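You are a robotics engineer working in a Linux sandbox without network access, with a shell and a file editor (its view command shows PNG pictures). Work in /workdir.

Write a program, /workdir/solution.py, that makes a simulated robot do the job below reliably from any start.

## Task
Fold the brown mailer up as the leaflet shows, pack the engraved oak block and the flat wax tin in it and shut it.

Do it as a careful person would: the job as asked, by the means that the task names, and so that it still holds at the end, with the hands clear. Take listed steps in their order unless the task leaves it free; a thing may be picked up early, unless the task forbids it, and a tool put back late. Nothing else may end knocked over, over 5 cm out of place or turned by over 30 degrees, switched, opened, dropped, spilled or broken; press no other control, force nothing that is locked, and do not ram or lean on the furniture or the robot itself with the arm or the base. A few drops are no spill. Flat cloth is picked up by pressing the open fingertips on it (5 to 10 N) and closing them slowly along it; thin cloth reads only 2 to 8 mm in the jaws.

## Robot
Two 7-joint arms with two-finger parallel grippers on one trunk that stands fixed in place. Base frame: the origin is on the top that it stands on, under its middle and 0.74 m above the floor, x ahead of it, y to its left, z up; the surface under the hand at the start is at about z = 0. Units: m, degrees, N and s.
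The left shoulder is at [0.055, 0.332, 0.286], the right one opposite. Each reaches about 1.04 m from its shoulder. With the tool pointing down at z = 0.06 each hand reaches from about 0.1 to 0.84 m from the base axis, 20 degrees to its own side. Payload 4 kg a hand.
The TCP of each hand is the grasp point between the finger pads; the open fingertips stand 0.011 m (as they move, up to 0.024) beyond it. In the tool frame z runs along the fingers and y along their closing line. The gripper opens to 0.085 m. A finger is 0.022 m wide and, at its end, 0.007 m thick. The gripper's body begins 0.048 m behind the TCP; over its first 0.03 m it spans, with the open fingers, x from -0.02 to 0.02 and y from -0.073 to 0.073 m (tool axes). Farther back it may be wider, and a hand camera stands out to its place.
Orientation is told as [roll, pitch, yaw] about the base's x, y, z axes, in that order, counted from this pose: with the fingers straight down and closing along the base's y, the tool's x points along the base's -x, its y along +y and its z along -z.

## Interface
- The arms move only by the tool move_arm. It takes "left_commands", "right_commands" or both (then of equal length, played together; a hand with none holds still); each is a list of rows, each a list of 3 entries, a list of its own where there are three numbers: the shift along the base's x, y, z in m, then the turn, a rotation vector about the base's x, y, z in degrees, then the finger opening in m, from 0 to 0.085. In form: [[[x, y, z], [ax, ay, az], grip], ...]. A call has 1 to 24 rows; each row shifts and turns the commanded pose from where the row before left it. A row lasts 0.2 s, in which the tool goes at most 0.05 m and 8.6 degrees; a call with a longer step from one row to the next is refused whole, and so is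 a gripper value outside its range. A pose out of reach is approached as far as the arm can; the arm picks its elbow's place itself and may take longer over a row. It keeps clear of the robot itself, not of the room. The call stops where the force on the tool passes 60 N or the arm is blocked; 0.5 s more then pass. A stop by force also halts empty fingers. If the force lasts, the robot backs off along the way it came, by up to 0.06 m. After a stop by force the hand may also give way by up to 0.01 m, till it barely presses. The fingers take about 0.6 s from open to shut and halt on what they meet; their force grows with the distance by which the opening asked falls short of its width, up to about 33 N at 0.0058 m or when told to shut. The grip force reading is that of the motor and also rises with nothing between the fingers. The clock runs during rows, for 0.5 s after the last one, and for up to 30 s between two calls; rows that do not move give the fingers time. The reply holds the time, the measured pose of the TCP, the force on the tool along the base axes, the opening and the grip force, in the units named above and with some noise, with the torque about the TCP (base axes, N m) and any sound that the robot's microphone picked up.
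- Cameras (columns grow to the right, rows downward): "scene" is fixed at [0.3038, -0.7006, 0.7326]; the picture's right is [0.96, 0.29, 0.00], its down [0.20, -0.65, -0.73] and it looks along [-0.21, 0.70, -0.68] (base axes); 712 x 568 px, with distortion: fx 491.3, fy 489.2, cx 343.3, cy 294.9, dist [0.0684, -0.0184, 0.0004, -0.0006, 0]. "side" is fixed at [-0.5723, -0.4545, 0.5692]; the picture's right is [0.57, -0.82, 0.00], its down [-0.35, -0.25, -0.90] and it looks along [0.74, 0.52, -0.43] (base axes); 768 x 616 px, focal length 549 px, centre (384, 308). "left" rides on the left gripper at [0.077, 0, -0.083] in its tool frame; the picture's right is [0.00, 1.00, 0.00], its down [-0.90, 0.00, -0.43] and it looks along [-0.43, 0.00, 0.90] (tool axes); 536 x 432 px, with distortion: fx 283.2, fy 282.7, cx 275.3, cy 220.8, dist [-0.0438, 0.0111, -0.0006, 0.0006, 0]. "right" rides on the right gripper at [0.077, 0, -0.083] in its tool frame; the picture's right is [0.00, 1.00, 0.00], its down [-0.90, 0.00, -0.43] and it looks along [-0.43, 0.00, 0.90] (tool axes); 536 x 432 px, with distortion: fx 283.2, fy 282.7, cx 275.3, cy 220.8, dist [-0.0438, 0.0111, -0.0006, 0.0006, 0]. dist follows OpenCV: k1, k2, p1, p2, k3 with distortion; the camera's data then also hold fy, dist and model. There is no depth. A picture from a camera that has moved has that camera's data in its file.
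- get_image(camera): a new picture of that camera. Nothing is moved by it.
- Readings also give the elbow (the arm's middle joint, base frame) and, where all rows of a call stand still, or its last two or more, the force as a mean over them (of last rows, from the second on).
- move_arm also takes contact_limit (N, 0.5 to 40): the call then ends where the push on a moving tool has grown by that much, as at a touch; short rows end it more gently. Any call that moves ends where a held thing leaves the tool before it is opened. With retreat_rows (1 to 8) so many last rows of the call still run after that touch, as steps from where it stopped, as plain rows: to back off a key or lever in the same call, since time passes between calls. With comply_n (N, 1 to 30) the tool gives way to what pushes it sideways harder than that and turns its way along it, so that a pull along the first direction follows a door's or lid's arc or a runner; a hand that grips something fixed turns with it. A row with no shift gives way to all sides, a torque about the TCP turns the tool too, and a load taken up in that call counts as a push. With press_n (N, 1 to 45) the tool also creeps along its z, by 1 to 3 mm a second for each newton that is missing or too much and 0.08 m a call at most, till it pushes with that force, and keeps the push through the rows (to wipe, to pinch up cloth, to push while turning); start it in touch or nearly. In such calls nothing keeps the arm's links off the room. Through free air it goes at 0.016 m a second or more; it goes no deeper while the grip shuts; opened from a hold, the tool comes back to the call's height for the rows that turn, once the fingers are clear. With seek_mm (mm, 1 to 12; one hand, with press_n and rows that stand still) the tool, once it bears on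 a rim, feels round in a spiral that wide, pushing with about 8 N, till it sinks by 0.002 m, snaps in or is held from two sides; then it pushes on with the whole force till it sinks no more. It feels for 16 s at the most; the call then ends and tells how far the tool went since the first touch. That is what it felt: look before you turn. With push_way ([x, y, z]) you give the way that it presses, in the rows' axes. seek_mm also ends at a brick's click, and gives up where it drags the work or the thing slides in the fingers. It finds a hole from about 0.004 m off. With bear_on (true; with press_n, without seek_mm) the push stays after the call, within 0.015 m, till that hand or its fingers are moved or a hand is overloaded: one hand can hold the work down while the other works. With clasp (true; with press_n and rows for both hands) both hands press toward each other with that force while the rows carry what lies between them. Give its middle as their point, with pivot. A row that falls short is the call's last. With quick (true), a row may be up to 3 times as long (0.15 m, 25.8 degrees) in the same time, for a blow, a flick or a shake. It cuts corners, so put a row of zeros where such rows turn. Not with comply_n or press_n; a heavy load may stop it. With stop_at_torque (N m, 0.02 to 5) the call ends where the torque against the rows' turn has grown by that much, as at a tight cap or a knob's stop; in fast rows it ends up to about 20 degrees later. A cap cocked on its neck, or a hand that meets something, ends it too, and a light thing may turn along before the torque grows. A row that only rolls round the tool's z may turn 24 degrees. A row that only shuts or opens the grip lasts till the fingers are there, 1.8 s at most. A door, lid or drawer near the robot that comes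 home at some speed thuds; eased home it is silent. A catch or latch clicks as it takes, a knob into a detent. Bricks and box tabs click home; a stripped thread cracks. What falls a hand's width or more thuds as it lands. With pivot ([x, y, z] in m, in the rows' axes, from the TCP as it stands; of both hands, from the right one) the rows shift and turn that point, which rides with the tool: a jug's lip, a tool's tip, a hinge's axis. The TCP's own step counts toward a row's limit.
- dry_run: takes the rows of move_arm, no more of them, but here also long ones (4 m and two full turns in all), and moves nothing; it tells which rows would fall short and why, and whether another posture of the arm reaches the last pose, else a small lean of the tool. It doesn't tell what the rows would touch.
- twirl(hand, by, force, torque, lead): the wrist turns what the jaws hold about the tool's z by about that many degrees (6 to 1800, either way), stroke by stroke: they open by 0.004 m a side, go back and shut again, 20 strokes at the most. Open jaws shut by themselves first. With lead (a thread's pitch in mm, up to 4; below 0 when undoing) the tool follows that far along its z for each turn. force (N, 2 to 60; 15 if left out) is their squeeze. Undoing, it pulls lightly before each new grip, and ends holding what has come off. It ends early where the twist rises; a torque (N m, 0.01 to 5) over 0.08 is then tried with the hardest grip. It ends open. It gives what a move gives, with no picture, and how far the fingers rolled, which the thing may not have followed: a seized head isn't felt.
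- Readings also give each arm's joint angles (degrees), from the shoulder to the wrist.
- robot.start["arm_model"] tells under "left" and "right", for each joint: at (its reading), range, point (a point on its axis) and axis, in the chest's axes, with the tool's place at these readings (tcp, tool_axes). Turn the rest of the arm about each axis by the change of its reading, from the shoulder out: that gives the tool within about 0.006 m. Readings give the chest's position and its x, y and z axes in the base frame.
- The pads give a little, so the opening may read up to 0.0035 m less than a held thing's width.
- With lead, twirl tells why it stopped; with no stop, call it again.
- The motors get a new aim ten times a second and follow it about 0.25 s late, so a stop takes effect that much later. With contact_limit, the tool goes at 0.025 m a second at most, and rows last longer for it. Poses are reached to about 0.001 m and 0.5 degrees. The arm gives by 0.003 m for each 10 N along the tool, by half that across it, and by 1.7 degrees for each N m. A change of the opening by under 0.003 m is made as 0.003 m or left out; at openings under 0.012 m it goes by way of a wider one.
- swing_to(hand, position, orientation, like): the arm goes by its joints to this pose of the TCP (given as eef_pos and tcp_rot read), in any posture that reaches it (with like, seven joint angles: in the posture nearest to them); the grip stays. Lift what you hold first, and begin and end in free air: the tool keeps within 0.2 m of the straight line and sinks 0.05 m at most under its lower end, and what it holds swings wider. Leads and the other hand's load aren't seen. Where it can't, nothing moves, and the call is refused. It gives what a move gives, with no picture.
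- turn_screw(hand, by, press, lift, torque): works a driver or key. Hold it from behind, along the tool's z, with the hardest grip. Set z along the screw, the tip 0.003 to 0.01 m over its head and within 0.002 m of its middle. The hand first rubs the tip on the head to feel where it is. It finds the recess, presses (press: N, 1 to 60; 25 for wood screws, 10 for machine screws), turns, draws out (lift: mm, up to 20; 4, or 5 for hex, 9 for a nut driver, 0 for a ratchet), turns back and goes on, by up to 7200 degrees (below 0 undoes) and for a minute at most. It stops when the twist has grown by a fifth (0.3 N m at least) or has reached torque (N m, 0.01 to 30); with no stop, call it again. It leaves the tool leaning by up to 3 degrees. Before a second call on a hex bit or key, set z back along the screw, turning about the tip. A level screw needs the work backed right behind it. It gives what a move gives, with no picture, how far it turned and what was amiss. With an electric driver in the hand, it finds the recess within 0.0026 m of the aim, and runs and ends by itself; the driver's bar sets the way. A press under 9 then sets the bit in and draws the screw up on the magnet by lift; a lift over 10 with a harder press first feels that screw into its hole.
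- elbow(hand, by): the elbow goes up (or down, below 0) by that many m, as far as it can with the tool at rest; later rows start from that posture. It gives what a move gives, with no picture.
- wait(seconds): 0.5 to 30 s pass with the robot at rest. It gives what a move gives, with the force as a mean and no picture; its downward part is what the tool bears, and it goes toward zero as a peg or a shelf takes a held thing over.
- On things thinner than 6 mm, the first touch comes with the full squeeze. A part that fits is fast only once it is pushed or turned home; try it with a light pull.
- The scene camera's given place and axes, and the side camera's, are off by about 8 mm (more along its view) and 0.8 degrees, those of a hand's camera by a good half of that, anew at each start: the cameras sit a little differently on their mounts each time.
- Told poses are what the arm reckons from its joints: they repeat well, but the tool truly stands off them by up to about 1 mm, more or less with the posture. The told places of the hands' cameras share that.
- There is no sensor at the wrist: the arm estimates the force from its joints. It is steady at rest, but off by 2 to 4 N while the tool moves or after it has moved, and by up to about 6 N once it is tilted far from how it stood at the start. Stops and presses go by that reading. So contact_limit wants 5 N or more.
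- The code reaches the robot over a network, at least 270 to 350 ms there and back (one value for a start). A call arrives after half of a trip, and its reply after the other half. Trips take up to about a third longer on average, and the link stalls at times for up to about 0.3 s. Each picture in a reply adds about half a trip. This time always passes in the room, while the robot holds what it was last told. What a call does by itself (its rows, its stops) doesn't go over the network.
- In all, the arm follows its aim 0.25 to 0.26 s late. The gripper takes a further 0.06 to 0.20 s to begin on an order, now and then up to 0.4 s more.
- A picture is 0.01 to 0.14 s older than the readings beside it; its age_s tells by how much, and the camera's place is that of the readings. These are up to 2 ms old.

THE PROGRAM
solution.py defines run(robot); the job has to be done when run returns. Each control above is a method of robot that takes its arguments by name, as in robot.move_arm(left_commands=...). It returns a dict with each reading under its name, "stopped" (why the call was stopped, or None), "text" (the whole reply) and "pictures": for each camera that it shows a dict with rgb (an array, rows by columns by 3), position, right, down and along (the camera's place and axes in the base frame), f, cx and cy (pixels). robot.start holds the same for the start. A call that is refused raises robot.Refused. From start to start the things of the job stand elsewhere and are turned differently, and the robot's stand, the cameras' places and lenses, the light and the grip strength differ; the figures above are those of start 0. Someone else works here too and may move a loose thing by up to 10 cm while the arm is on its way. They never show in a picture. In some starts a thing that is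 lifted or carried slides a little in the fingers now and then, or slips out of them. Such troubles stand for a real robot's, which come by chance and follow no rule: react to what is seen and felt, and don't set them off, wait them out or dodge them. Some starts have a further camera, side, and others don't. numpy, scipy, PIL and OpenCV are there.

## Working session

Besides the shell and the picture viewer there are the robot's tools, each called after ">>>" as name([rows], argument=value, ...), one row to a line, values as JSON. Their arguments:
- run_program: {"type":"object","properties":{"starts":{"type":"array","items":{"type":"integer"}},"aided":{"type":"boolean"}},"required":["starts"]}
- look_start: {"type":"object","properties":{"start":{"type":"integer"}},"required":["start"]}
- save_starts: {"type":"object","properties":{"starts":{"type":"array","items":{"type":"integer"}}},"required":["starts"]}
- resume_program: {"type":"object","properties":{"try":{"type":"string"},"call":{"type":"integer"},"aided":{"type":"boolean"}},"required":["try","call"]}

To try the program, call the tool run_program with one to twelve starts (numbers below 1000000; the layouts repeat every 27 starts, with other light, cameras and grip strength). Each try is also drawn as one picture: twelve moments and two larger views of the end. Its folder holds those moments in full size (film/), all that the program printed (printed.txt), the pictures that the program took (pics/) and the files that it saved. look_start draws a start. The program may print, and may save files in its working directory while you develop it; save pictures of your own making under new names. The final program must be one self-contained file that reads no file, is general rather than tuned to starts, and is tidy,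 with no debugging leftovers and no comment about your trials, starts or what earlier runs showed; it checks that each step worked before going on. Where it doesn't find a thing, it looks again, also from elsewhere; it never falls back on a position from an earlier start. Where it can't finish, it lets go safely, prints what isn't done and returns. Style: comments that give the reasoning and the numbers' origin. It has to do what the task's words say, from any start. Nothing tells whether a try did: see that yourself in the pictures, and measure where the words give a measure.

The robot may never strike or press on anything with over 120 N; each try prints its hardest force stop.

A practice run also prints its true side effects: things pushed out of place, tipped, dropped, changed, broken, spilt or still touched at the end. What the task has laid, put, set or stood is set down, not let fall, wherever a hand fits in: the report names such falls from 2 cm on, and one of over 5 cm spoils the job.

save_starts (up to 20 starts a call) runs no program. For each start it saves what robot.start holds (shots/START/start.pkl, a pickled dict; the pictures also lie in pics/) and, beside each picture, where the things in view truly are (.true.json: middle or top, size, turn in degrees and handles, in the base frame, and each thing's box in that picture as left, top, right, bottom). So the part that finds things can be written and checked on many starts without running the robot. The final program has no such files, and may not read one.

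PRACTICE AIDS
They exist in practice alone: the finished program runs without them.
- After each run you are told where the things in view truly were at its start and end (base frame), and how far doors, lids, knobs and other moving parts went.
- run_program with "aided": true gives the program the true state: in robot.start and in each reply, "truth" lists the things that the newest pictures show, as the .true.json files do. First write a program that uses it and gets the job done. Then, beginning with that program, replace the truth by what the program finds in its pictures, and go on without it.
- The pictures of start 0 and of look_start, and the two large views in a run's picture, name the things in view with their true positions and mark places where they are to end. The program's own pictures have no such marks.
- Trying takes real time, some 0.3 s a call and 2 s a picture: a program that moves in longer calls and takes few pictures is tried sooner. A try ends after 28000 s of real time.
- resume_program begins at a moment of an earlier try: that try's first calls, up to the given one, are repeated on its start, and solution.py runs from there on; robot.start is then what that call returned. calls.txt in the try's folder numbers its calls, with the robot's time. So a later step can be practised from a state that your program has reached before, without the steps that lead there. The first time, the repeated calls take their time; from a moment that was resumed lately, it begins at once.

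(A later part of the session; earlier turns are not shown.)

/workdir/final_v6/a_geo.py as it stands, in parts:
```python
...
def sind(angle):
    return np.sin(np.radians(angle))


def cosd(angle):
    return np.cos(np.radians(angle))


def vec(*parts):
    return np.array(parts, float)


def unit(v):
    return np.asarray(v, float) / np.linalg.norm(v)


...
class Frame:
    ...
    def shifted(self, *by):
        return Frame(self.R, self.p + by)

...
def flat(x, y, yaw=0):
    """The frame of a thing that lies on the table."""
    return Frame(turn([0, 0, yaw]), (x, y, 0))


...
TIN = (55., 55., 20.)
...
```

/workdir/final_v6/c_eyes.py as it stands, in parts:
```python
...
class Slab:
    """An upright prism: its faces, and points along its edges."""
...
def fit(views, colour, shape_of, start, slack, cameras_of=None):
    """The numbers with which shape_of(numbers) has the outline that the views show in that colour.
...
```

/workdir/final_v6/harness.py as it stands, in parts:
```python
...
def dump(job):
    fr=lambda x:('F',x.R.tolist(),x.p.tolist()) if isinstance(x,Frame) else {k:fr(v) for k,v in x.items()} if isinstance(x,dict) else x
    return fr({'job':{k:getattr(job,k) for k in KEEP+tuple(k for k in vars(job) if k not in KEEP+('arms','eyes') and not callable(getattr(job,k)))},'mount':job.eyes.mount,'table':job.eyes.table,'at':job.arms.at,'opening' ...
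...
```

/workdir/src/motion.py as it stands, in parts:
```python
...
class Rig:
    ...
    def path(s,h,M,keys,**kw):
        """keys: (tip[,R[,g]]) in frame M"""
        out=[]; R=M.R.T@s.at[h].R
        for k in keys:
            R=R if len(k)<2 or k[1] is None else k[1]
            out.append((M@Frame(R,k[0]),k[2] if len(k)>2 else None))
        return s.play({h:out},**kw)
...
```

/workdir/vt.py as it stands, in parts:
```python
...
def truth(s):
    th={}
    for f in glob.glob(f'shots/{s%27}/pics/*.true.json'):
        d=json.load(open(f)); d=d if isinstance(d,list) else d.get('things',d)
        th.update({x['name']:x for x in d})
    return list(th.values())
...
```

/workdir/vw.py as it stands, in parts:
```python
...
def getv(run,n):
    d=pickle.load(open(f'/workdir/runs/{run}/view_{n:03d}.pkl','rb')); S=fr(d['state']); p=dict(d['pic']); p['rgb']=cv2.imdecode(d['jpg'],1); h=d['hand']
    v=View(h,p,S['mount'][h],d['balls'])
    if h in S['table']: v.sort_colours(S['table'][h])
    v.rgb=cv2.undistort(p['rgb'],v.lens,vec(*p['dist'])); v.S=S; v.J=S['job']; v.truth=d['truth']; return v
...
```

```bash
cd /workdir; cat final/d_plan.py; cat final/harness.py; cat vw.py; ls; ls runs 2>/dev/null | tail -5
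```

```text
# ---------------------------------------------------------------- where the work is done

# Both hands reach the strip before the mast, 0.15 to 0.3 m out. The mailer is brought there and
# shifted from step to step, so that no wrist has to come nearer to its shoulder than it can.
FRONT_STAND = flat(185, 130, 18)   # the front edge is clear of the mast
BACK_STAND = flat(150, 130, 27)    # no part of the hand behind the flat lid is over 0.5 m out
FOLD_STAND = flat(222, -45)
BOX_STAND = flat(222, 20)
TUCK_STAND = flat(212, 55)
WATCH = pose(310, 260, 330, 0, 0, 70)   # an idle left hand looks on from here
LOOKOUTS = (pose(270, 520, 400, 0, 0, 0), pose(300, 150, 400, 0, 0, 0),
            pose(230, 190, 300, 0, 0, -75), pose(220, 170, 300, 0, 0, 90))
MORE_LOOKOUTS = (pose(330, 330, 400, 0, 0, 110), pose(120, 640, 400, 0, 0, 20), pose(380, 420, 400, 0, 0, -100))


def side_stand(side, x, y):
    """For work on one side, the mailer stands toward the other."""
    return flat(x, -side * y)


def between(start, end, share, turned):
    return flat(*(start.p + share * (end.p - start.p))[:2], start.yaw + share * turned)


def straight_way(start, end):
    return [between(start, end, share, wrap(end.yaw - start.yaw)) for share in np.linspace(0, 1, 9)]


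def clear_way(start, end):
    """A way for the mailer on which its raised front wall and its side panels stay before the trunk.

    A half turn goes anticlockwise: the lid then swings out on the right."""
    turned = (end.yaw - start.yaw + 90) % 360 - 90
    wall = flat(-HALF_DEPTH, 0)
    raised = np.vstack([beads((-HALF_DEPTH - lean, -150, z), (-HALF_DEPTH - lean, 150, z), 14)
                        for lean, z in ((3, 15), (13, 55))])
    corners = [(u, v, 0) for u in (-56, 56) for v in (-244, 244)]
    way = [start]
    for share in np.linspace(0, 1, 9 + int(abs(turned) / 6))[1:-1]:
        place = between(start @ wall, end @ wall, share, turned) @ wall.inverse()
        while gap(np.c_[place(raised[:, :3]), raised[:, 3]], TRUNK) < 8 or place(corners)[:, 0].min() < -5:
            place = place.shifted(3, 0, 0)
        way.append(place)
    return way + [end]


def pinch_at(v, camera, z=5, lean_v=0):
    """Fingers astride the front wall. Deep down they also hold the base flat."""
    return pose(-HALF_DEPTH, v, z, 0, lean_v, camera)


def pinch_reach(hand, grip, way):
    """How many places far this pinch takes the mailer along a way."""
    if not (feasible(hand, way[0] @ grip, 55) and feasible(hand, way[0] @ grip.shifted(-7, 0, 130), 85)):
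        return 0
    return len(list(itertools.takewhile(lambda place: feasible(hand, place @ grip, 40), way)))


def plan_pinch(way, z):
    """The hand and the pinch that take the mailer farthest along a way, and how many places far."""
    options = [(hand, pinch_at(v, camera, z)) for v in (25, -25, 0, 50, -50, 75, -75)
               for hand in ('right', 'left') for camera in (90, -90)]
    return max(((*option, pinch_reach(*option, way)) for option in options), key=lambda plan: plan[2])


def behind(name, angles, point, R):
    """The fingertips against the outside of a folded panel, at a point of the flat blank."""
    panel = folded(angles)[name]
    sides = np.clip(-4 * panel.R[:, 2] @ R[:, :2], -1, 1)
    return Frame(R, panel((*point, 0)) + R[:, :2] @ (sides * PAD))


def front_strokes(v, camera, lean):
    """No finger gets under flat card. So its side bears on the cut edge, 7 mm too near the crease,
    and takes the edge up by friction. That leaves the edge off the table, and a second stroke can
    go deep enough that the tip cannot ride up onto the edge as the wall comes upright."""
    def edge(angle, bite, under):
        return pose(bite - HALF_DEPTH - PAD[0] - WALL * cosd(angle) - 1.5 * sind(angle), v,
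                    1.5 + WALL * sind(angle) - under, 0, 0, camera)

    first = [edge(angle, 7 + angle / 30, 2.7 + angle / 20) for angle in range(0, 36, 5)]
    second = [edge(25, -8, 5), edge(10, -9, 12)]
    second += [edge(angle, np.interp(angle, (25, 65), (6, 0)), 12 + angle / 30) for angle in range(10, 91, 5)]
    push = [behind('front', {'front': angle}, (-HALF_DEPTH - 52, v), aim(lean * (angle - 90) / 43, 0, camera))
            for angle in range(98, 134, 7)]
    return first, second, push


def plan_front(box):
    """(holder, its pose, lifter, its strokes) for the front wall where the blank lies, or None.

    Both work on one line across the crease; off it, the push would turn the blank."""
    plans = []
    for lifter, v in itertools.product(SIDE, (25, -25, 55, -55)):
        holder, arcs, presses = OTHER[lifter], [], []
        for camera, lean in itertools.product((180, 0), (0, -15, -30)):
            first, second, push = strokes = front_strokes(v, camera, lean)
            outmost = [box @ key for key in (first[0].shifted(-16, 0, 0), second[-1], push[-1])]
            if all(feasible(lifter, key) for key in outmost) and feasible(lifter, outmost[0].shifted(0, 0, 130), 85):
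                arcs.append((abs(lean) / 2, strokes, np.vstack([arm_balls(lifter, key) for key in outmost])))
        for u, lean_u, lean_v, camera in itertools.product((5, 25, 45), (0, 14, 28), (0, 12, -12), (90, -90, 0)):
            press = pose(u, v, CARD, lean_u, lean_v, camera)
            if arcs and feasible(holder, box @ press) and feasible(holder, box @ press.shifted(0, 0, 130), 85):
                presses.append((lean_u / 2 + abs(lean_v) + u / 5, press, arm_balls(holder, box @ press)))
        for (effort, strokes, swept), (more, press, balls) in itertools.product(arcs, presses):
            if (apart := gap(swept, balls)) > 15:
                plans.append((effort + more + abs(v) / 10 - min(apart, 40), (holder, press, lifter, strokes)))
    return min(plans, key=lambda plan: plan[0])[1] if plans else None


# ---------------------------------------------------------------- the block and the tin

ITEM_WIDTH = {'block': BLOCK[1], 'tin': TIN[0]}
ITEM_HOVER = 110.
# In the box: where each goes, and the bearings that the camera may have. The open knuckles span
# 126 mm and the box is 117 deep, so the fingers close across the box or on a diagonal.
BERTHS = {'block': ((0, -27), (180,)), 'tin': ((-3, 38), (135, -135))}


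def grasps(name, place, leans):
    """Poses that take an item by its sides. They lean about the closing line, so the pads lie flat."""
    cameras = (place.yaw, place.yaw + 180) if name == 'block' else sorted(range(0, 360, 15), key=lambda a: a % 90)
    return [flat(*place.p[:2], camera) @ pose(0, 0, 3 + PAD[0] * abs(sind(lean)) / 2, lean, 0, 0)
            for lean in leans for camera in cameras]


def fence(table):
    """Points where the table that was seen ends ahead. What stands there, like the leaflet, is
    taken to lean back by half its height; the hands never go further out than 505 mm."""
    first = int((240 - PLAN_CORNER[0]) / CELL)
    ends = 240 + CELL * np.argmin(ndimage.binary_closing(table, iterations=5)[first:], axis=0)
    return np.array([(min(505, max(280, x) + z / 2), PLAN_CORNER[1] + CELL * column, z, 10)
                     for column, x in list(enumerate(ends))[::7] for z in range(10, 400, 45)])


def item_way(hand, grasp, goal, box, turned, pace, limit):
    """Carries low, in an arc round the shoulder that is cut off at x = limit.

    The hand turns `pace` times as fast as it goes. A standing box is entered over a side wall."""
    stops = [grasp.p[:2], goal]
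    if box is not None:
        stops.insert(1, box((-20, np.copysign(210, box.inverse()(grasp.p)[1]), 0))[:2])
    centre = SHOULDER[:2] * (1, SIDE[hand])
    for share in np.linspace(0, 1, 21):
        heading, radius = (np.interp(share, np.linspace(0, 1, len(stops)), [measure(stop - centre) for stop in stops])
                           for measure in (bearing, np.linalg.norm))
        outmost = max(limit, grasp.p[0] - 600 * share, goal[0] - 600 * (1 - share)) - centre[0]
        point = centre + min(radius, outmost / max(cosd(heading), 0.01)) * vec(cosd(heading), sind(heading))
        lift = 32 if box is None else np.interp(np.linalg.norm(point - box.p[:2]), (190, 230), (88, 32))
        yield eased(hand, Frame(turn([0, 0, min(1, share * pace) * turned]) @ grasp.R, (*point, grasp.p[2] + lift)))


def plan_transfer(name, place, goals, leans, obstacles, box, skip):
    """(hand, grasp, keys, last pose) for the first goal (point, camera bearings) that a hand can serve.

    The `skip` best grasps come last, so that one that has failed is not tried again and again."""
    opening, radius = ITEM_WIDTH[name] + 7, np.linalg.norm(ITEM_SLABS[name].corners[0])

    def reachable(hand, tip, opening):
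        return all(feasible(hand, at, opening, obstacles[hand]) for at in (tip, tip.backed(ITEM_HOVER)))

    def checked(hand, way):
        keys = []
        for key in way:
            if not feasible(hand, key, opening, obstacles[hand]):
                return None
            if keys and (abs(posture(hand, key) - posture(hand, keys[-1])).max() > 90
                         or gap(np.array([[*key.p, radius]]), TRUNK) < -60 / len(keys) ** 2):
                return None
            keys.append(key)
        return keys

    picks = [(hand, grasp) for hand in SIDE for grasp in itertools.islice(
        (grasp for grasp in grasps(name, place, leans) if reachable(hand, grasp, 85)), 4)]
    picks.sort(key=lambda pick: round(pick[1].R[2, 2], 2))
    for (point, cameras), (hand, grasp) in itertools.product(goals, picks[skip:] + picks[:skip]):
        for turned in sorted((wrap(camera - grasp.yaw) for camera in cameras), key=abs):
            end = Frame(turn([0, 0, turned]) @ grasp.R, (*point, grasp.p[2]))
            if not reachable(hand, end, opening):
                continue
            for style in itertools.product((turned, turned - np.copysign(360, turned)), (1, 2), (280, 240, 200)):
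                if keys := checked(hand, item_way(hand, grasp, point, box, *style)):
                    return hand, grasp, keys, end
    return None


# ---------------------------------------------------------------- the folds, for the left side

BACK_LINE = 25.   # v of both hands at the flat lid: it keeps the holder off the mast


def lid_edge(angle, radius, under):
    """The side of the fingers on the tuck's cut edge, which is 248 from the back crease when flat."""
    return pose(HALF_DEPTH + radius * cosd(angle) + PAD[0], BACK_LINE, 1.5 + radius * sind(angle) - under)


# Up and over with the lid's far end. The way stays under that end even if only the lid's own hinge gives.
LID_SWEEP = [pose(u, BACK_LINE, z, lean) for u, z, lean in (
    (335, 5, 0), (317, 5, 0), (316, 23, 0), (305, 62, 0), (286, 96, 0), (259, 122, 0), (228, 140, 0), (193, 150, 5),
    (152, 152, 12), (112, 148, 18), (72, 140, 22))]


def back_stand(back):
    """Where the mailer stands at this angle of the back wall: the hand at the lid keeps its distance."""
    return between(BACK_STAND, FOLD_STAND, np.interp(back, (30, 100), (0, 1)), FOLD_STAND.yaw - BACK_STAND.yaw)


# Round the front ear's crease, to 145 degrees.
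FRONT_EAR = [pose(u, v, 32, 0, lean, 30) for u, v, lean in (
    (-102, 140, 0), (-76, 144, 0), (-54, 145, 0), (-30, 131, 0), (-17, 113, 6), (-15, 93, 9), (-26, 71, 12))]
# The back ear stands under the lid's wing. The hand reaches in low from the side and hooks it round,
# while the holder shifts the mailer (x, y) so that the hand stays in one place.
BACK_EAR = [((x, y), pose(*key)) for x, y, *key in (
    (195, 50, 60, 210, 100, 14, 20, 70), (168, 38, 120, 200, 60, 3, 36, 100), (168, 38, 120, 185, 18, 0, 40, 100),
    (168, 38, 122, 130, 14, 0, 41, 100), (188, 47, 98, 135, 17, 0, 40, 100), (208, 55, 77, 142, 20, 3, 39, 105),
    (226, 63, 52, 143, 24, 7, 34, 115), (232, 66, 32, 132, 28, 8, 28, 125), (232, 66, 20, 113, 31, 5, 22, 132),
    (232, 66, 19, 93, 32, 2, 16, 132), (232, 66, 29, 69, 32, -2, 12, 128))]
# The path of the side panel's free end as its three creases fold together, with the opening: shut
# fingers lift it upright, then the inner finger rolls it over while the outer one backs the wall.
SIDE_WALL = [(pose(*key), opening) for *key, opening in (
    (-9.5, 222.4, 30.3, 20, 31, 65, 0), (-9.2, 200.3, 61.9, 19, 29, 45, 0), (0, 173.3, 85.2, 16, 27, 25, 0),
    (0, 142.8, 103.8, 13, 25, 8, 0), (0, 107.5, 112.3, 10, 25, 0, 0), (0, 81.3, 104.3, 6, 25, 0, 20),
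    (0, 78.5, 79.4, 6, 25, 0, 50), (0, 79, 53.6, 6, 25, 0, 66), (0, 80.6, 36.2, 4, 22, 0, 57),
    (0, 85.7, 28.7, 2, 17, 0, 45), (0, 86, 10, 0, 4, 0, 42))]
# A panel that has sprung open again stands like a roof. Open fingers take it in and join that path.
SPRUNG_WALL = [(pose(*key, 33, 0), 85) for key in ((-20, 118, 130, 18), (-20, 118, 50, 18), (-15, 66, 52, 6))]
# What the three creases keep of each stage of the roll; the last is the seated wall.
ROLL_STAGES = ((0, 0, 0), (20, 5, 5), (49, 5, 5), (49, 25, 10), (49, 45, 35), (49, 40, 68), (90, 82, 98))


def tray(**angles):
    """The panels' frames once the walls stand."""
    return folded({'back': 90, **{name.replace('_', ' '): angle for name, angle in angles.items()}})


def wing_grip(lid, wing, back=90, camera=-1, radius=84):
    """The wing between the pads, `radius` up the lid. The hand comes down along the lid, leaning 10
    degrees out, with its camera on the inner (-1) or outer side (1)."""
    panel = tray(back=back, lid=lid, left_wing=wing)['left wing']
    return panel @ Frame(axes((-cosd(10), -sind(10), 0), (0, camera, 0)), (LID_HINGE + radius, 128, CARD / 2))


def crank_grip(back, slope):
    """The grip that cranks the back wall: near the lid's hinge, or the load would pry the fingers open."""
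    return wing_grip(slope - back, 0, back, camera=1, radius=56)


def tuck_grip(lid, tuck):
    return tray(lid=lid, tuck=tuck)['tuck'] @ Frame(axes((-1, 0, 0), (0, -1, 0)), (TUCK_HINGE + 28, 30, CARD / 2))


def corner_hold(lid, wing, lean_u, lean_v, radius, opening=48):
    """Open fingers astride the corner of lid and wing, one pad's edge on each, `radius` up the lid."""
    R, panels = aim(lean_u, lean_v, 45), tray(lid=lid, left_wing=wing)
    rows, sums = [], []
    for panel in (panels['lid'], panels['left wing']):
        normal = -panel.R[:, 2]
        finger = R[:, 1] * np.sign(normal @ R[:, 1]) * opening / 2
        rows.append(normal)
        sums.append(normal @ (panel((200, 92, 0)) - finger + shortfall(opening) * R[:, 2])
                    + PAD[0] * abs(normal @ R[:, 0]))
    rows.append(panels['lid'].R[:, 0])
    sums.append(rows[2] @ (panels['lid']((LID_HINGE + radius, 0, 0)) - finger))
    return Frame(R, np.linalg.solve(rows, sums)), opening


def nose_hold(lid, tuck, down_tuck, up_lid, over_lid=0):
    """Open fingers astride the tuck's crease: one pad on the lid, the other on the tuck."""
    panels = tray(lid=lid, tuck=tuck)
    on_lid, on_tuck = panels['lid']((LID_HINGE + up_lid, 0, -over_lid)), panels['tuck']((TUCK_HINGE + down_tuck, 0, 0))
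    opening, across = np.linalg.norm(on_lid - on_tuck), unit(on_lid - on_tuck)
    R = axes((across[2], 0, -across[0]), (0, 1, 0))
    return Frame(R, (on_lid + on_tuck) / 2).backed(-shortfall(opening)), opening


import pickle, base64, zlib, time, traceback
class Counted:
    def __init__(s,robot): s.r=robot; s.n=0; s.start=robot.start; s.Refused=robot.Refused; s.truth=Truth(robot); s.t=robot.start['t']
    def __getattr__(s,k):
        def f(**kw):
            s.n+=1; r=getattr(s.r,k)(**kw); s.t=r.get('t',s.t)
            if r.get('truth') and k=='get_image': s.truth.take(r['truth'])
            if r.get('stopped') or 'heard' in r.get('text','') or 'out of reach' in r.get('text',''):
                LOG(f'   call {s.n} {k}:',str(r.get('stopped'))[:110],[l for l in r['text'].split('\n') if l.startswith('heard')])
            if k in('move_arm','wait'):
                F={h:vec(*r[h+'_force']) for h in SIDE}
                if max(np.linalg.norm(x) for x in F.values())>32: LOG(f'   call {s.n} force',F)
            return r
        return f
def LOG(*a):
    with open('log.txt','a') as f: print(*a,file=f)
def fa(A,keys=None): return ' '.join(f"{''.join(w[0] for w in k.split()) if ' ' in k else k}={A[k]:.0f}" for k in (keys or A) if k in A and (keys or abs(A[k])>4))
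KEEP=('box','angles','loose','items','table','holder','grip')
def dump(job):
    fr=lambda x:('F',x.R.tolist(),x.p.tolist()) if isinstance(x,Frame) else {k:fr(v) for k,v in x.items()} if isinstance(x,dict) else x
    return fr({'job':{k:getattr(job,k) for k in KEEP+tuple(k for k in vars(job) if k not in KEEP+('arms','eyes') and not callable(getattr(job,k)))},'mount':job.eyes.mount,'table':job.eyes.table,'at':job.arms.at,'opening':job.arms.opening})
def undump(job,d):
    fr=lambda x:Frame(np.array(x[1]),x[2]) if isinstance(x,tuple) and len(x)==3 and isinstance(x[0],str) else {k:fr(v) for k,v in x.items()} if isinstance(x,dict) else x
    d=fr(d); vars(job).update(d['job']); job.eyes.mount=d['mount']; job.eyes.table=d['table']; job.arms.at=d['at']; job.arms.opening=d['opening']
def run(robot):
    rb=Counted(robot); job=Job(rb); T=rb.truth; first=0; cnt=[0]
    for (t,k),blob in sorted(RESUME.items(),key=lambda x:abs(x[0][0]-robot.start['t']))[:1]:
        if abs(t-robot.start['t'])<5: undump(job,pickle.loads(zlib.decompress(base64.b64decode(blob)))); first=k
    view=job.eyes.view
    def view2(hand):
        v=view(hand); v.n=rb.n
        with open(f'view_{rb.n:03d}.pkl','wb') as f: pickle.dump(dict(hand=hand,balls=np.vstack([TRUNK]+[job.arms.balls(h) for h in SIDE]),state=dump(job)|{'job':{k:x for k,x in dump(job)['job'].items() if k!='table'}},pic={k:x for k,x in rb.last.items() if k!='rgb'},jpg=cv2.imencode('.png',np.uint8(rb.last['rgb']))[1],truth=(T.M and numbers_of(T.M),dict(T.ang),{k:x for k,x in T.things.items() if k.startswith(('engr','flat'))})),f)
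        return v
    gi=rb.get_image
    def get_image(**kw): r=gi(**kw); rb.last=r['pictures'][kw['camera']]; return r
    rb.get_image=get_image; job.eyes.view=view2
    last={}
    def report(tag):
        s=f' {tag} c{rb.n} t{rb.t:.0f} {fm(job.box)} {fa(job.angles,job.loose) if job.loose else ""}'
        if T.M: e=T.M.inverse()@job.box; s+=f' | err{fm(e)} true {fa(T.ang,[k for k in T.ang if abs(T.ang[k]-last.get(k,0))>2.5] or [0])}'; last.update({k:x for k,x in T.ang.items() if abs(x-last.get(k,0))>2.5})
        LOG(s)
    look=job.look
    def look2(*a,**k):
        t=time.process_time()
        try: return look(*a,**k)
        finally: report(f'look {"".join(h[0] for h in a)} {time.process_time()-t:.0f}s '+' '.join('['+fa(job.angles,list(o[0]))+'|'+fa(T.ang,list(o[0]))+']' for o in k.get('choices',())))
    job.look=look2; fi=job.eyes.find_item
    def fi2(name,v,m):
        r=fi(name,v,m); x=T.things.get({'block':'engraved oak block','tin':'flat wax tin'}[name])
        LOG('  item',name,f'c{rb.n}',r and fm(r),x and f"| true {vec(*x['centre'])*1000} {x['yaw']}"); return r
    job.eyes.find_item=fi2
    for nm in('draw_blank','pinch','park','carry','lift_lid'):
        def w(*a,f=getattr(job,nm),nm=nm):
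            LOG(f' >{nm} c{rb.n}',*([a[0],a[1].p,round(a[1].yaw)] if nm=='pinch' else [fm(a[-1])] if nm=='carry' else a)); return f(*a)
        setattr(job,nm,w)
    fe=job.feel_edge
    def fe2(h,b):
        w=job.work; F0=job.arms.force(h); B=job.box; out=[]
        def w2(*a,**k): r=w(*a,**k); out.append(np.round(B.R.T@(job.arms.force(h)-F0))[::2].tolist()); return r
        job.work=w2
        try: fe(h,b)
        finally: job.work=w; LOG('  feel',out,'holder',B.R.T@job.arms.force(OTHER[h]),T.M and fm(T.M.inverse()@job.box))
    job.feel_edge=fe2
    global print
    bo=job.back_off
    def back_off():
        LOG('!! trouble at call',rb.n,traceback.format_exc(limit=0).strip() if False else ''); cnt[0]+=1
        if cnt[0]>MAXTROUBLE: raise SystemExit
        bo()
    job.back_off=back_off
    try:
      for k,(what,step) in enumerate(job.steps()):
        if k<first: continue
        LOG(f'== {k} {what} call {rb.n} t {rb.t}')
        pickle.dump((rb.t,dump(job)),open(f'state_{k}.pkl','wb'))
        if k>=first+NSTEPS or k>LAST: break
        if not job.attempt(what,step): LOG('GAVE UP'); break
        if k==0: report('found')
      else: print('DONE')
    except SystemExit: pass
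    except Exception: LOG(traceback.format_exc()); print(traceback.format_exc()[-600:])
    LOG('end call',rb.n,'t',rb.t)
import pickle,json,sys,glob,re
for f in('a_geo','b_arms','c_eyes','d_plan','e_job','dbg'): exec(open(f'/workdir/final/{f}.py').read())
fr=lambda x:Frame(np.array(x[1]),x[2]) if isinstance(x,tuple) and len(x)==3 and isinstance(x[0],str) else {k:fr(v) for k,v in x.items()} if isinstance(x,dict) else x
def getv(run,n):
    d=pickle.load(open(f'/workdir/runs/{run}/view_{n:03d}.pkl','rb')); S=fr(d['state']); p=dict(d['pic']); p['rgb']=cv2.imdecode(d['jpg'],1); h=d['hand']
    v=View(h,p,S['mount'][h],d['balls'])
    if h in S['table']: v.sort_colours(S['table'][h])
    v.rgb=cv2.undistort(p['rgb'],v.lens,vec(*p['dist'])); v.S=S; v.J=S['job']; v.truth=d['truth']; return v
def draw(v,*shapes):
    im=v.rgb[...,::-1].copy(); im[~v.clear]=im[~v.clear]//2
    c,_=cv2.findContours(np.uint8(v.masks['brown']),cv2.RETR_LIST,cv2.CHAIN_APPROX_NONE); cv2.drawContours(im,c,-1,(0,255,255),1)
    for shape,col in zip(shapes,((255,0,255),(0,255,0))):
      for slab,frame in shape:
        px=v.pixels(frame(slab.corners)); cv2.polylines(im,[np.int32(px[slab.faces[1]])],True,col,1)
    return im
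def calls(run,pat):
    return [int(re.search(r' c(\d+) t',l)[1]) for l in open(f'/workdir/runs/{run}/log.txt') if re.search(pat,l) and l.startswith(' look')]
def fa(A,keys=None): return ' '.join(f"{''.join(w[0] for w in k.split()) if ' ' in k else k[0]}={A[k]:.0f}" for k in (keys or A) if k in A and (keys or abs(A[k])>4))
build.py
chain.py
e1.py
e2.py
e3.py
e4.py
e5.py
e6.py
e7.py
e8.py
ed.py
exp.py
final
final_v0
final_v1
final_v2
final_v3
final_v4
final_v5
final_v6
geo.py
lay.py
lg.sh
lib0.py
lib1.py
mast.py
mk.sh
mk2.sh
model.py
mont.py
pics
rect.py
runs
shots
sim.py
solution.py
src
start0
summ.py
t1.py
t10.py
t11.py
t12.py
t13.py
t14.py
t15.py
t16.py
t17.py
t18.py
t19.py
t2.py
t20.py
t21.py
t3.py
t4.py
t5.py
t6.py
t7.py
t8.py
t9.py
top.py
v
vt.py
vw.py
x1.py
x2.py
x3.py
086_start22
086_start23
086_start24
086_start25
086_start26
```

```bash
cd /workdir; grep -n "item\|park\|trouble\|==" runs/086_start26/log.txt | head -70; cat runs/086_start26/printed.txt; cat mont.py
cat > /tmp/v1.py <<'E'
import sys; sys.path.insert(0,'/workdir')
from vw import *
ims=[]
for n in (22,54,60,65,76,81):
    v=getv('086_start26',n); im=v.rgb[...,::-1].copy(); im[~v.clear]//=2
    c,_=cv2.findContours(np.uint8(v.masks['green']),cv2.RETR_LIST,cv2.CHAIN_APPROX_NONE); cv2.drawContours(im,c,-1,(255,0,255),1)
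    cv2.putText(im,str(n),(5,20),0,0.7,(255,255,255),2); ims.append(im)
cv2.imwrite('/workdir/v/tin26.png',np.vstack([np.hstack(ims[:3]),np.hstack(ims[3:])]))
E
python3 /tmp/v1.py
```

```text
1:== 0 find the mailer, the block and the tin call 0 t 0.0
2:  item block c17 (190.4,540.5,77.1) | true [192. 543.  10.] 77.0
3:  item tin c17 (203.3,-332.0,1.4) | true [ 205. -330.   10.] -15.0
5:== 1 move the block and the tin out of the way call 17 t 56.0
6: >park c17 tin
7:  item tin c22 (194.8,-332.6,-0.3) | true [ 205. -330.   10.] -15.0
8:!! trouble at call 25 
10:  item tin c49 (148.0,-342.4,0.3) | true [ 150. -341.   10.] -28.0
11: >park c49 tin
12:  item tin c54 (-40.0,-152.0,-0.0) | true [ 150. -341.   10.] -28.0
13:  item tin c60 (-12.0,-216.0,0.0) | true [ 150. -341.   10.] -28.0
14:  item tin c65 (156.6,-360.1,-0.3) | true [ 150. -341.   10.] -28.0
15:!! trouble at call 65 
17: >park c71 tin
18:  item tin c76 (137.6,-332.5,-2.0) | true [ 150. -341.   10.] -28.0
19:  item tin c81 (131.7,-345.0,3.4) | true [ 150. -341.   10.] -28.0
21:== 2 raise the front wall call 93 t 292.1
37:== 3 raise the back wall call 143 t 438.8
44:!! trouble at call 165 
50:== 4 crease the back wall call 210 t 643.6
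62:== 5 fold in the left ears call 231 t 701.1
69:== 6 fold in the right ears call 264 t 795.4
75:== 7 roll the right wall over call 296 t 886.9
80:== 8 roll the left wall over call 321 t 940.7
91:== 9 pack the block call 368 t 1052.8
93:  item block c381 (190.7,539.7,77.0) | true [192. 543.  10.] 77.0
96:== 10 pack the tin call 394 t 1125.6
97:  item tin c398 (259.2,-479.0,1.3) | true [ 261. -480.   10.] -162.0
100:== 11 stand the lid upright call 411 t 1179.5
106:== 12 crease the wings call 429 t 1239.9
110:== 13 crease the tuck call 455 t 1310.8
116:== 14 stand the lid upright again call 478 t 1372.5
120:== 15 lower the lid with its wings inside call 489 t 1415.4
125:== 16 tuck the lid in call 518 t 1480.4
Trying to move the block and the tin out of the way: the tin is not in the fingers.
Trying to move the block and the tin out of the way: the tin is not where it was seen.
Trying to raise the back wall: the lid did not come up.
DONE
import sys,cv2,numpy as np
def mont(files,out,cols=3,w=600,labels=None):
    ims=[]
    for i,f in enumerate(files):
        im=cv2.imread(f) if isinstance(f,str) else f
        h=int(im.shape[0]*w/im.shape[1]); im=cv2.resize(im,(w,h),interpolation=cv2.INTER_AREA if w<im.shape[1] else cv2.INTER_CUBIC)
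        lab=labels[i] if labels else (f[-34:] if isinstance(f,str) else str(i))
        cv2.putText(im,lab,(3,14),0,0.45,(0,255,255),1)
        ims.append(im)
    H=max(i.shape[0] for i in ims)
    ims=[np.pad(i,((0,H-i.shape[0]),(0,0),(0,0))) for i in ims]
    while len(ims)%cols: ims.append(ims[0]*0)
    cv2.imwrite(out,np.vstack([np.hstack(ims[i:i+cols]) for i in range(0,len(ims),cols)]))
if __name__=='__main__':
    mont(sys.argv[4:],sys.argv[1],int(sys.argv[2]),int(sys.argv[3]))
```

View /workdir/v/tin26.png

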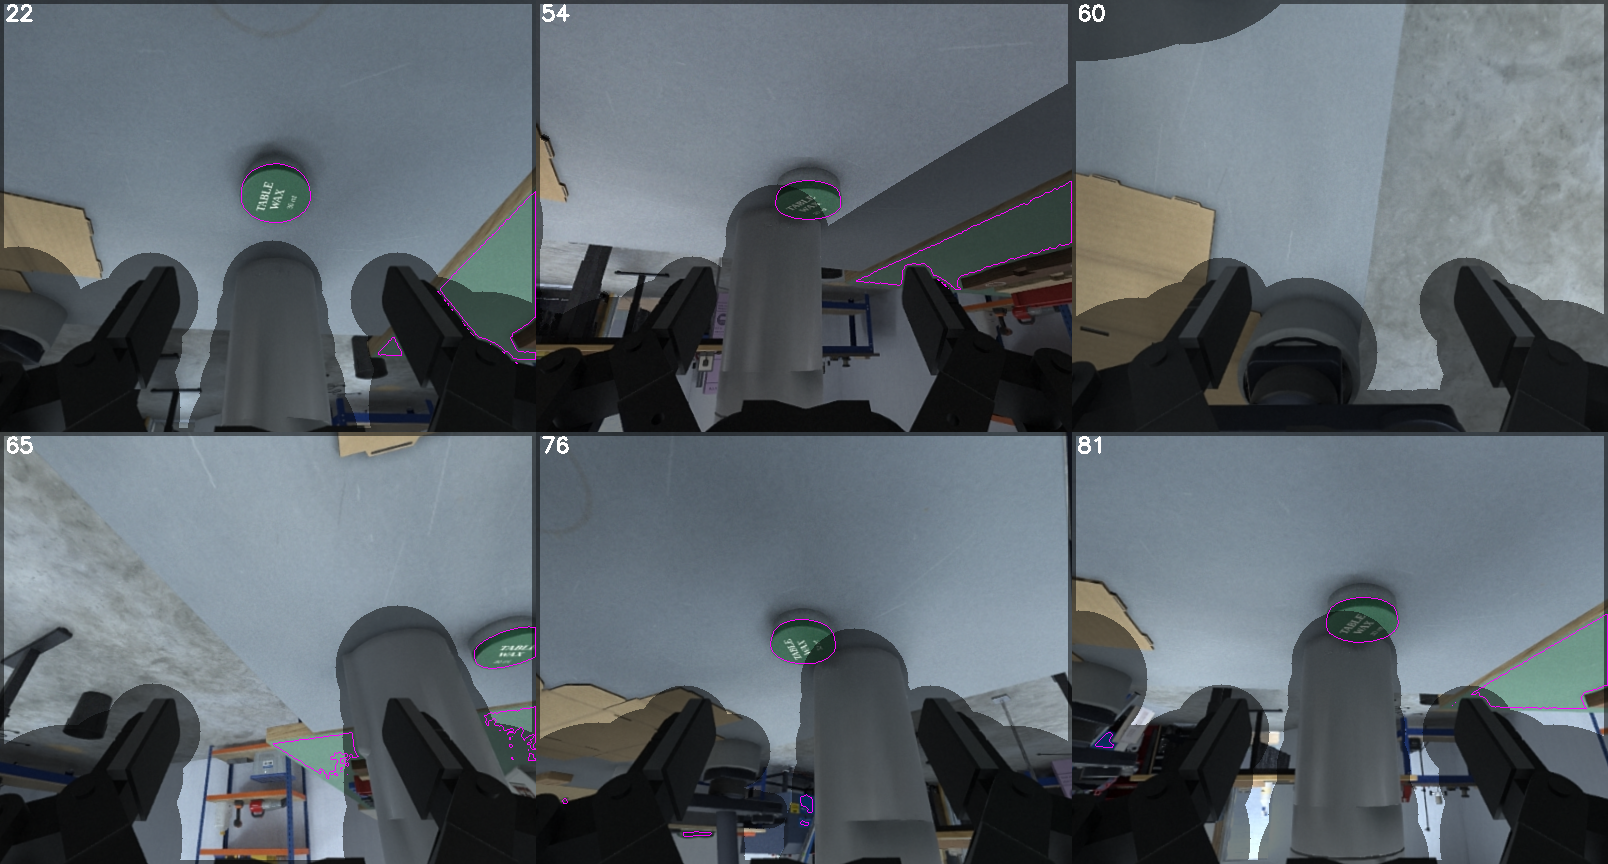

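```bash
cd /workdir; cat > /tmp/v2.py <<'E'
import sys; sys.path.insert(0,'/workdir')
import vw
from vw import *
cases=[]
for run in sorted(glob.glob('/workdir/runs/08[0-6]_*')):
    run=run.split('/')[-1]
    try: L=open(f'/workdir/runs/{run}/log.txt').read().split('\n')
    except: continue
    for l in L:
        m=re.match(r'  item (tin|block) c(\d+)',l)
        if m and glob.glob(f'/workdir/runs/{run}/view_{int(m[2]):03d}.pkl'):
            n=int(m[2])
            if len(glob.glob(f'/workdir/runs/{run}/view_{n-1:03d}.pkl')): continue
            cases.append((m[1],run,n))
pickle.dump(cases,open('/tmp/cases.pkl','wb'))
print(len(cases))
tins=[c for c in cases if c[0]=='tin']
res={}
for name,run,n in tins:
    v=getv(run,n); t=v.truth[2].get('flat wax tin')
    if not t: continue
    c=vec(*t['centre'])*1000
    row=[]
    for z0 in (0,10,13,15):
        slab=Slab([TIN[0]/2*vec(cosd(a),sind(a)) for a in range(0,360,15)],20-z0)
        r=fit([v],'green',lambda k:[(slab,flat(*k).shifted(0,0,z0))],[c[0]+3,c[1]+3,0],vec(20,20,20))
        e=r[:2]-c[:2]; d=unit((c-v.camera.p)[:2]); row.append((e@d,e@vec(-d[1],d[0]))); res.setdefault(z0,[]).append(row[-1])
    el=np.degrees(np.arctan2(np.linalg.norm((c-v.camera.p)[:2]),v.camera.p[2]))
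    print(run,n,round(el),np.round(row,1).tolist())
for k,x in res.items(): print(k,np.mean(x,0),np.std(x,0),np.abs(x).max(0))
E
python3 /tmp/v2.py | tail -60
```

```text
59
085_start13 289 19 [[3.2, 2.2], [3.3, 2.1], [2.8, 2.2], [2.5, 2.2]]
085_start14 323 19 [[-3.0, 0.8], [-2.9, 0.8], [-3.1, 0.6], [-3.5, 0.6]]
085_start16 294 19 [[3.0, -0.6], [2.4, -0.5], [2.0, -0.6], [1.7, -0.6]]
085_start17 38 39 [[7.4, 1.6], [0.5, 1.6], [-0.8, 1.5], [-1.6, 1.6]]
085_start17 305 19 [[-0.3, 2.8], [-0.1, 2.7], [-0.5, 2.7], [-0.8, 2.8]]
085_start17 316 20 [[-0.7, 1.4], [-0.5, 1.4], [-0.8, 1.5], [-1.0, 1.4]]
085_start3 38 38 [[9.9, -1.4], [3.3, -1.4], [1.4, -1.4], [0.4, -1.2]]
085_start3 306 20 [[-0.5, 0.3], [-0.0, 0.2], [-0.2, 0.2], [-0.4, 0.2]]
085_start9 22 29 [[3.6, 1.5], [0.1, 1.6], [-0.7, 1.7], [-1.2, 1.6]]
085_start9 340 19 [[-0.2, 1.7], [-0.3, 1.7], [-0.6, 1.7], [-0.9, 1.6]]
086_start15 22 20 [[1.4, 0.8], [1.4, 1.0], [0.9, 0.9], [0.6, 0.9]]
086_start15 288 19 [[0.5, 0.5], [0.7, 0.5], [0.3, 0.5], [0.0, 0.5]]
086_start18 38 29 [[1.9, -1.1], [2.3, -1.1], [1.4, -1.1], [0.8, -1.1]]
086_start18 308 19 [[2.8, 1.9], [2.6, 1.9], [2.2, 1.9], [1.8, 1.8]]
086_start19 38 38 [[8.8, 0.4], [0.2, 0.3], [0.3, 0.3], [-0.5, 0.3]]
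086_start19 72 38 [[9.0, -0.1], [2.5, -0.1], [0.3, -0.1], [-0.4, -0.1]]
086_start19 342 19 [[-0.6, 1.6], [-0.2, 1.6], [-0.6, 1.6], [-0.8, 1.6]]
086_start20 22 19 [[2.4, 0.2], [2.8, 0.2], [2.7, 0.2], [2.4, 0.2]]
086_start20 438 18 [[1.9, 1.1], [2.3, 1.1], [2.1, 1.1], [1.8, 1.1]]
086_start22 340 19 [[2.6, 0.9], [2.3, 1.0], [1.8, 1.0], [1.5, 1.0]]
086_start23 295 29 [[-1.5, 1.8], [-1.0, 1.9], [-1.5, 1.9], [-2.0, 2.0]]
086_start23 310 19 [[-0.7, 1.7], [-1.0, 1.6], [-1.3, 1.6], [-1.6, 1.6]]
086_start24 40 20 [[-1.1, -0.2], [-0.6, -0.1], [-1.0, -0.1], [-1.4, -0.2]]
086_start24 72 30 [[4.5, 0.1], [0.1, 0.0], [-1.4, 0.1], [-2.1, 0.1]]
086_start24 363 19 [[-0.7, 0.9], [-0.3, 0.9], [-0.3, 0.8], [-0.6, 0.8]]
086_start25 22 48 [[12.3, 0.2], [2.9, 0.2], [0.3, 0.2], [-1.2, 0.4]]
086_start25 321 21 [[-2.0, -0.1], [-1.7, -0.1], [-1.9, -0.0], [-2.1, -0.1]]
086_start26 22 38 [[9.9, 2.7], [3.2, 2.7], [1.7, 2.7], [0.9, 2.7]]
086_start26 54 58 [[2.8, -1.2], [6.2, -0.5], [2.2, -0.5], [-0.5, -0.5]]
086_start26 60 47 [[0.5, 4.2], [0.5, 4.2], [0.5, 4.2], [0.5, 4.2]]
086_start26 65 61 [[1.2, 0.4], [4.1, 1.7], [2.4, 0.6], [0.1, 0.4]]
086_start26 76 50 [[14.6, 3.3], [4.1, 3.5], [0.9, 3.4], [-0.8, 3.2]]
086_start26 81 56 [[18.1, 2.5], [6.2, 2.4], [2.4, 2.1], [-0.1, 2.1]]
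086_start26 398 16 [[-1.9, 0.8], [-1.9, 0.8], [-2.2, 0.7], [-2.4, 0.6]]
0 [3.2 1. ] [5.  1.3] [18.1  4.2]
10 [1.3 1.1] [2.2 1.2] [6.2 4.2]
13 [0.3 1. ] [1.5 1.2] [3.1 4.2]
15 [-0.3  1. ] [1.4 1.2] [3.5 4.2]
```

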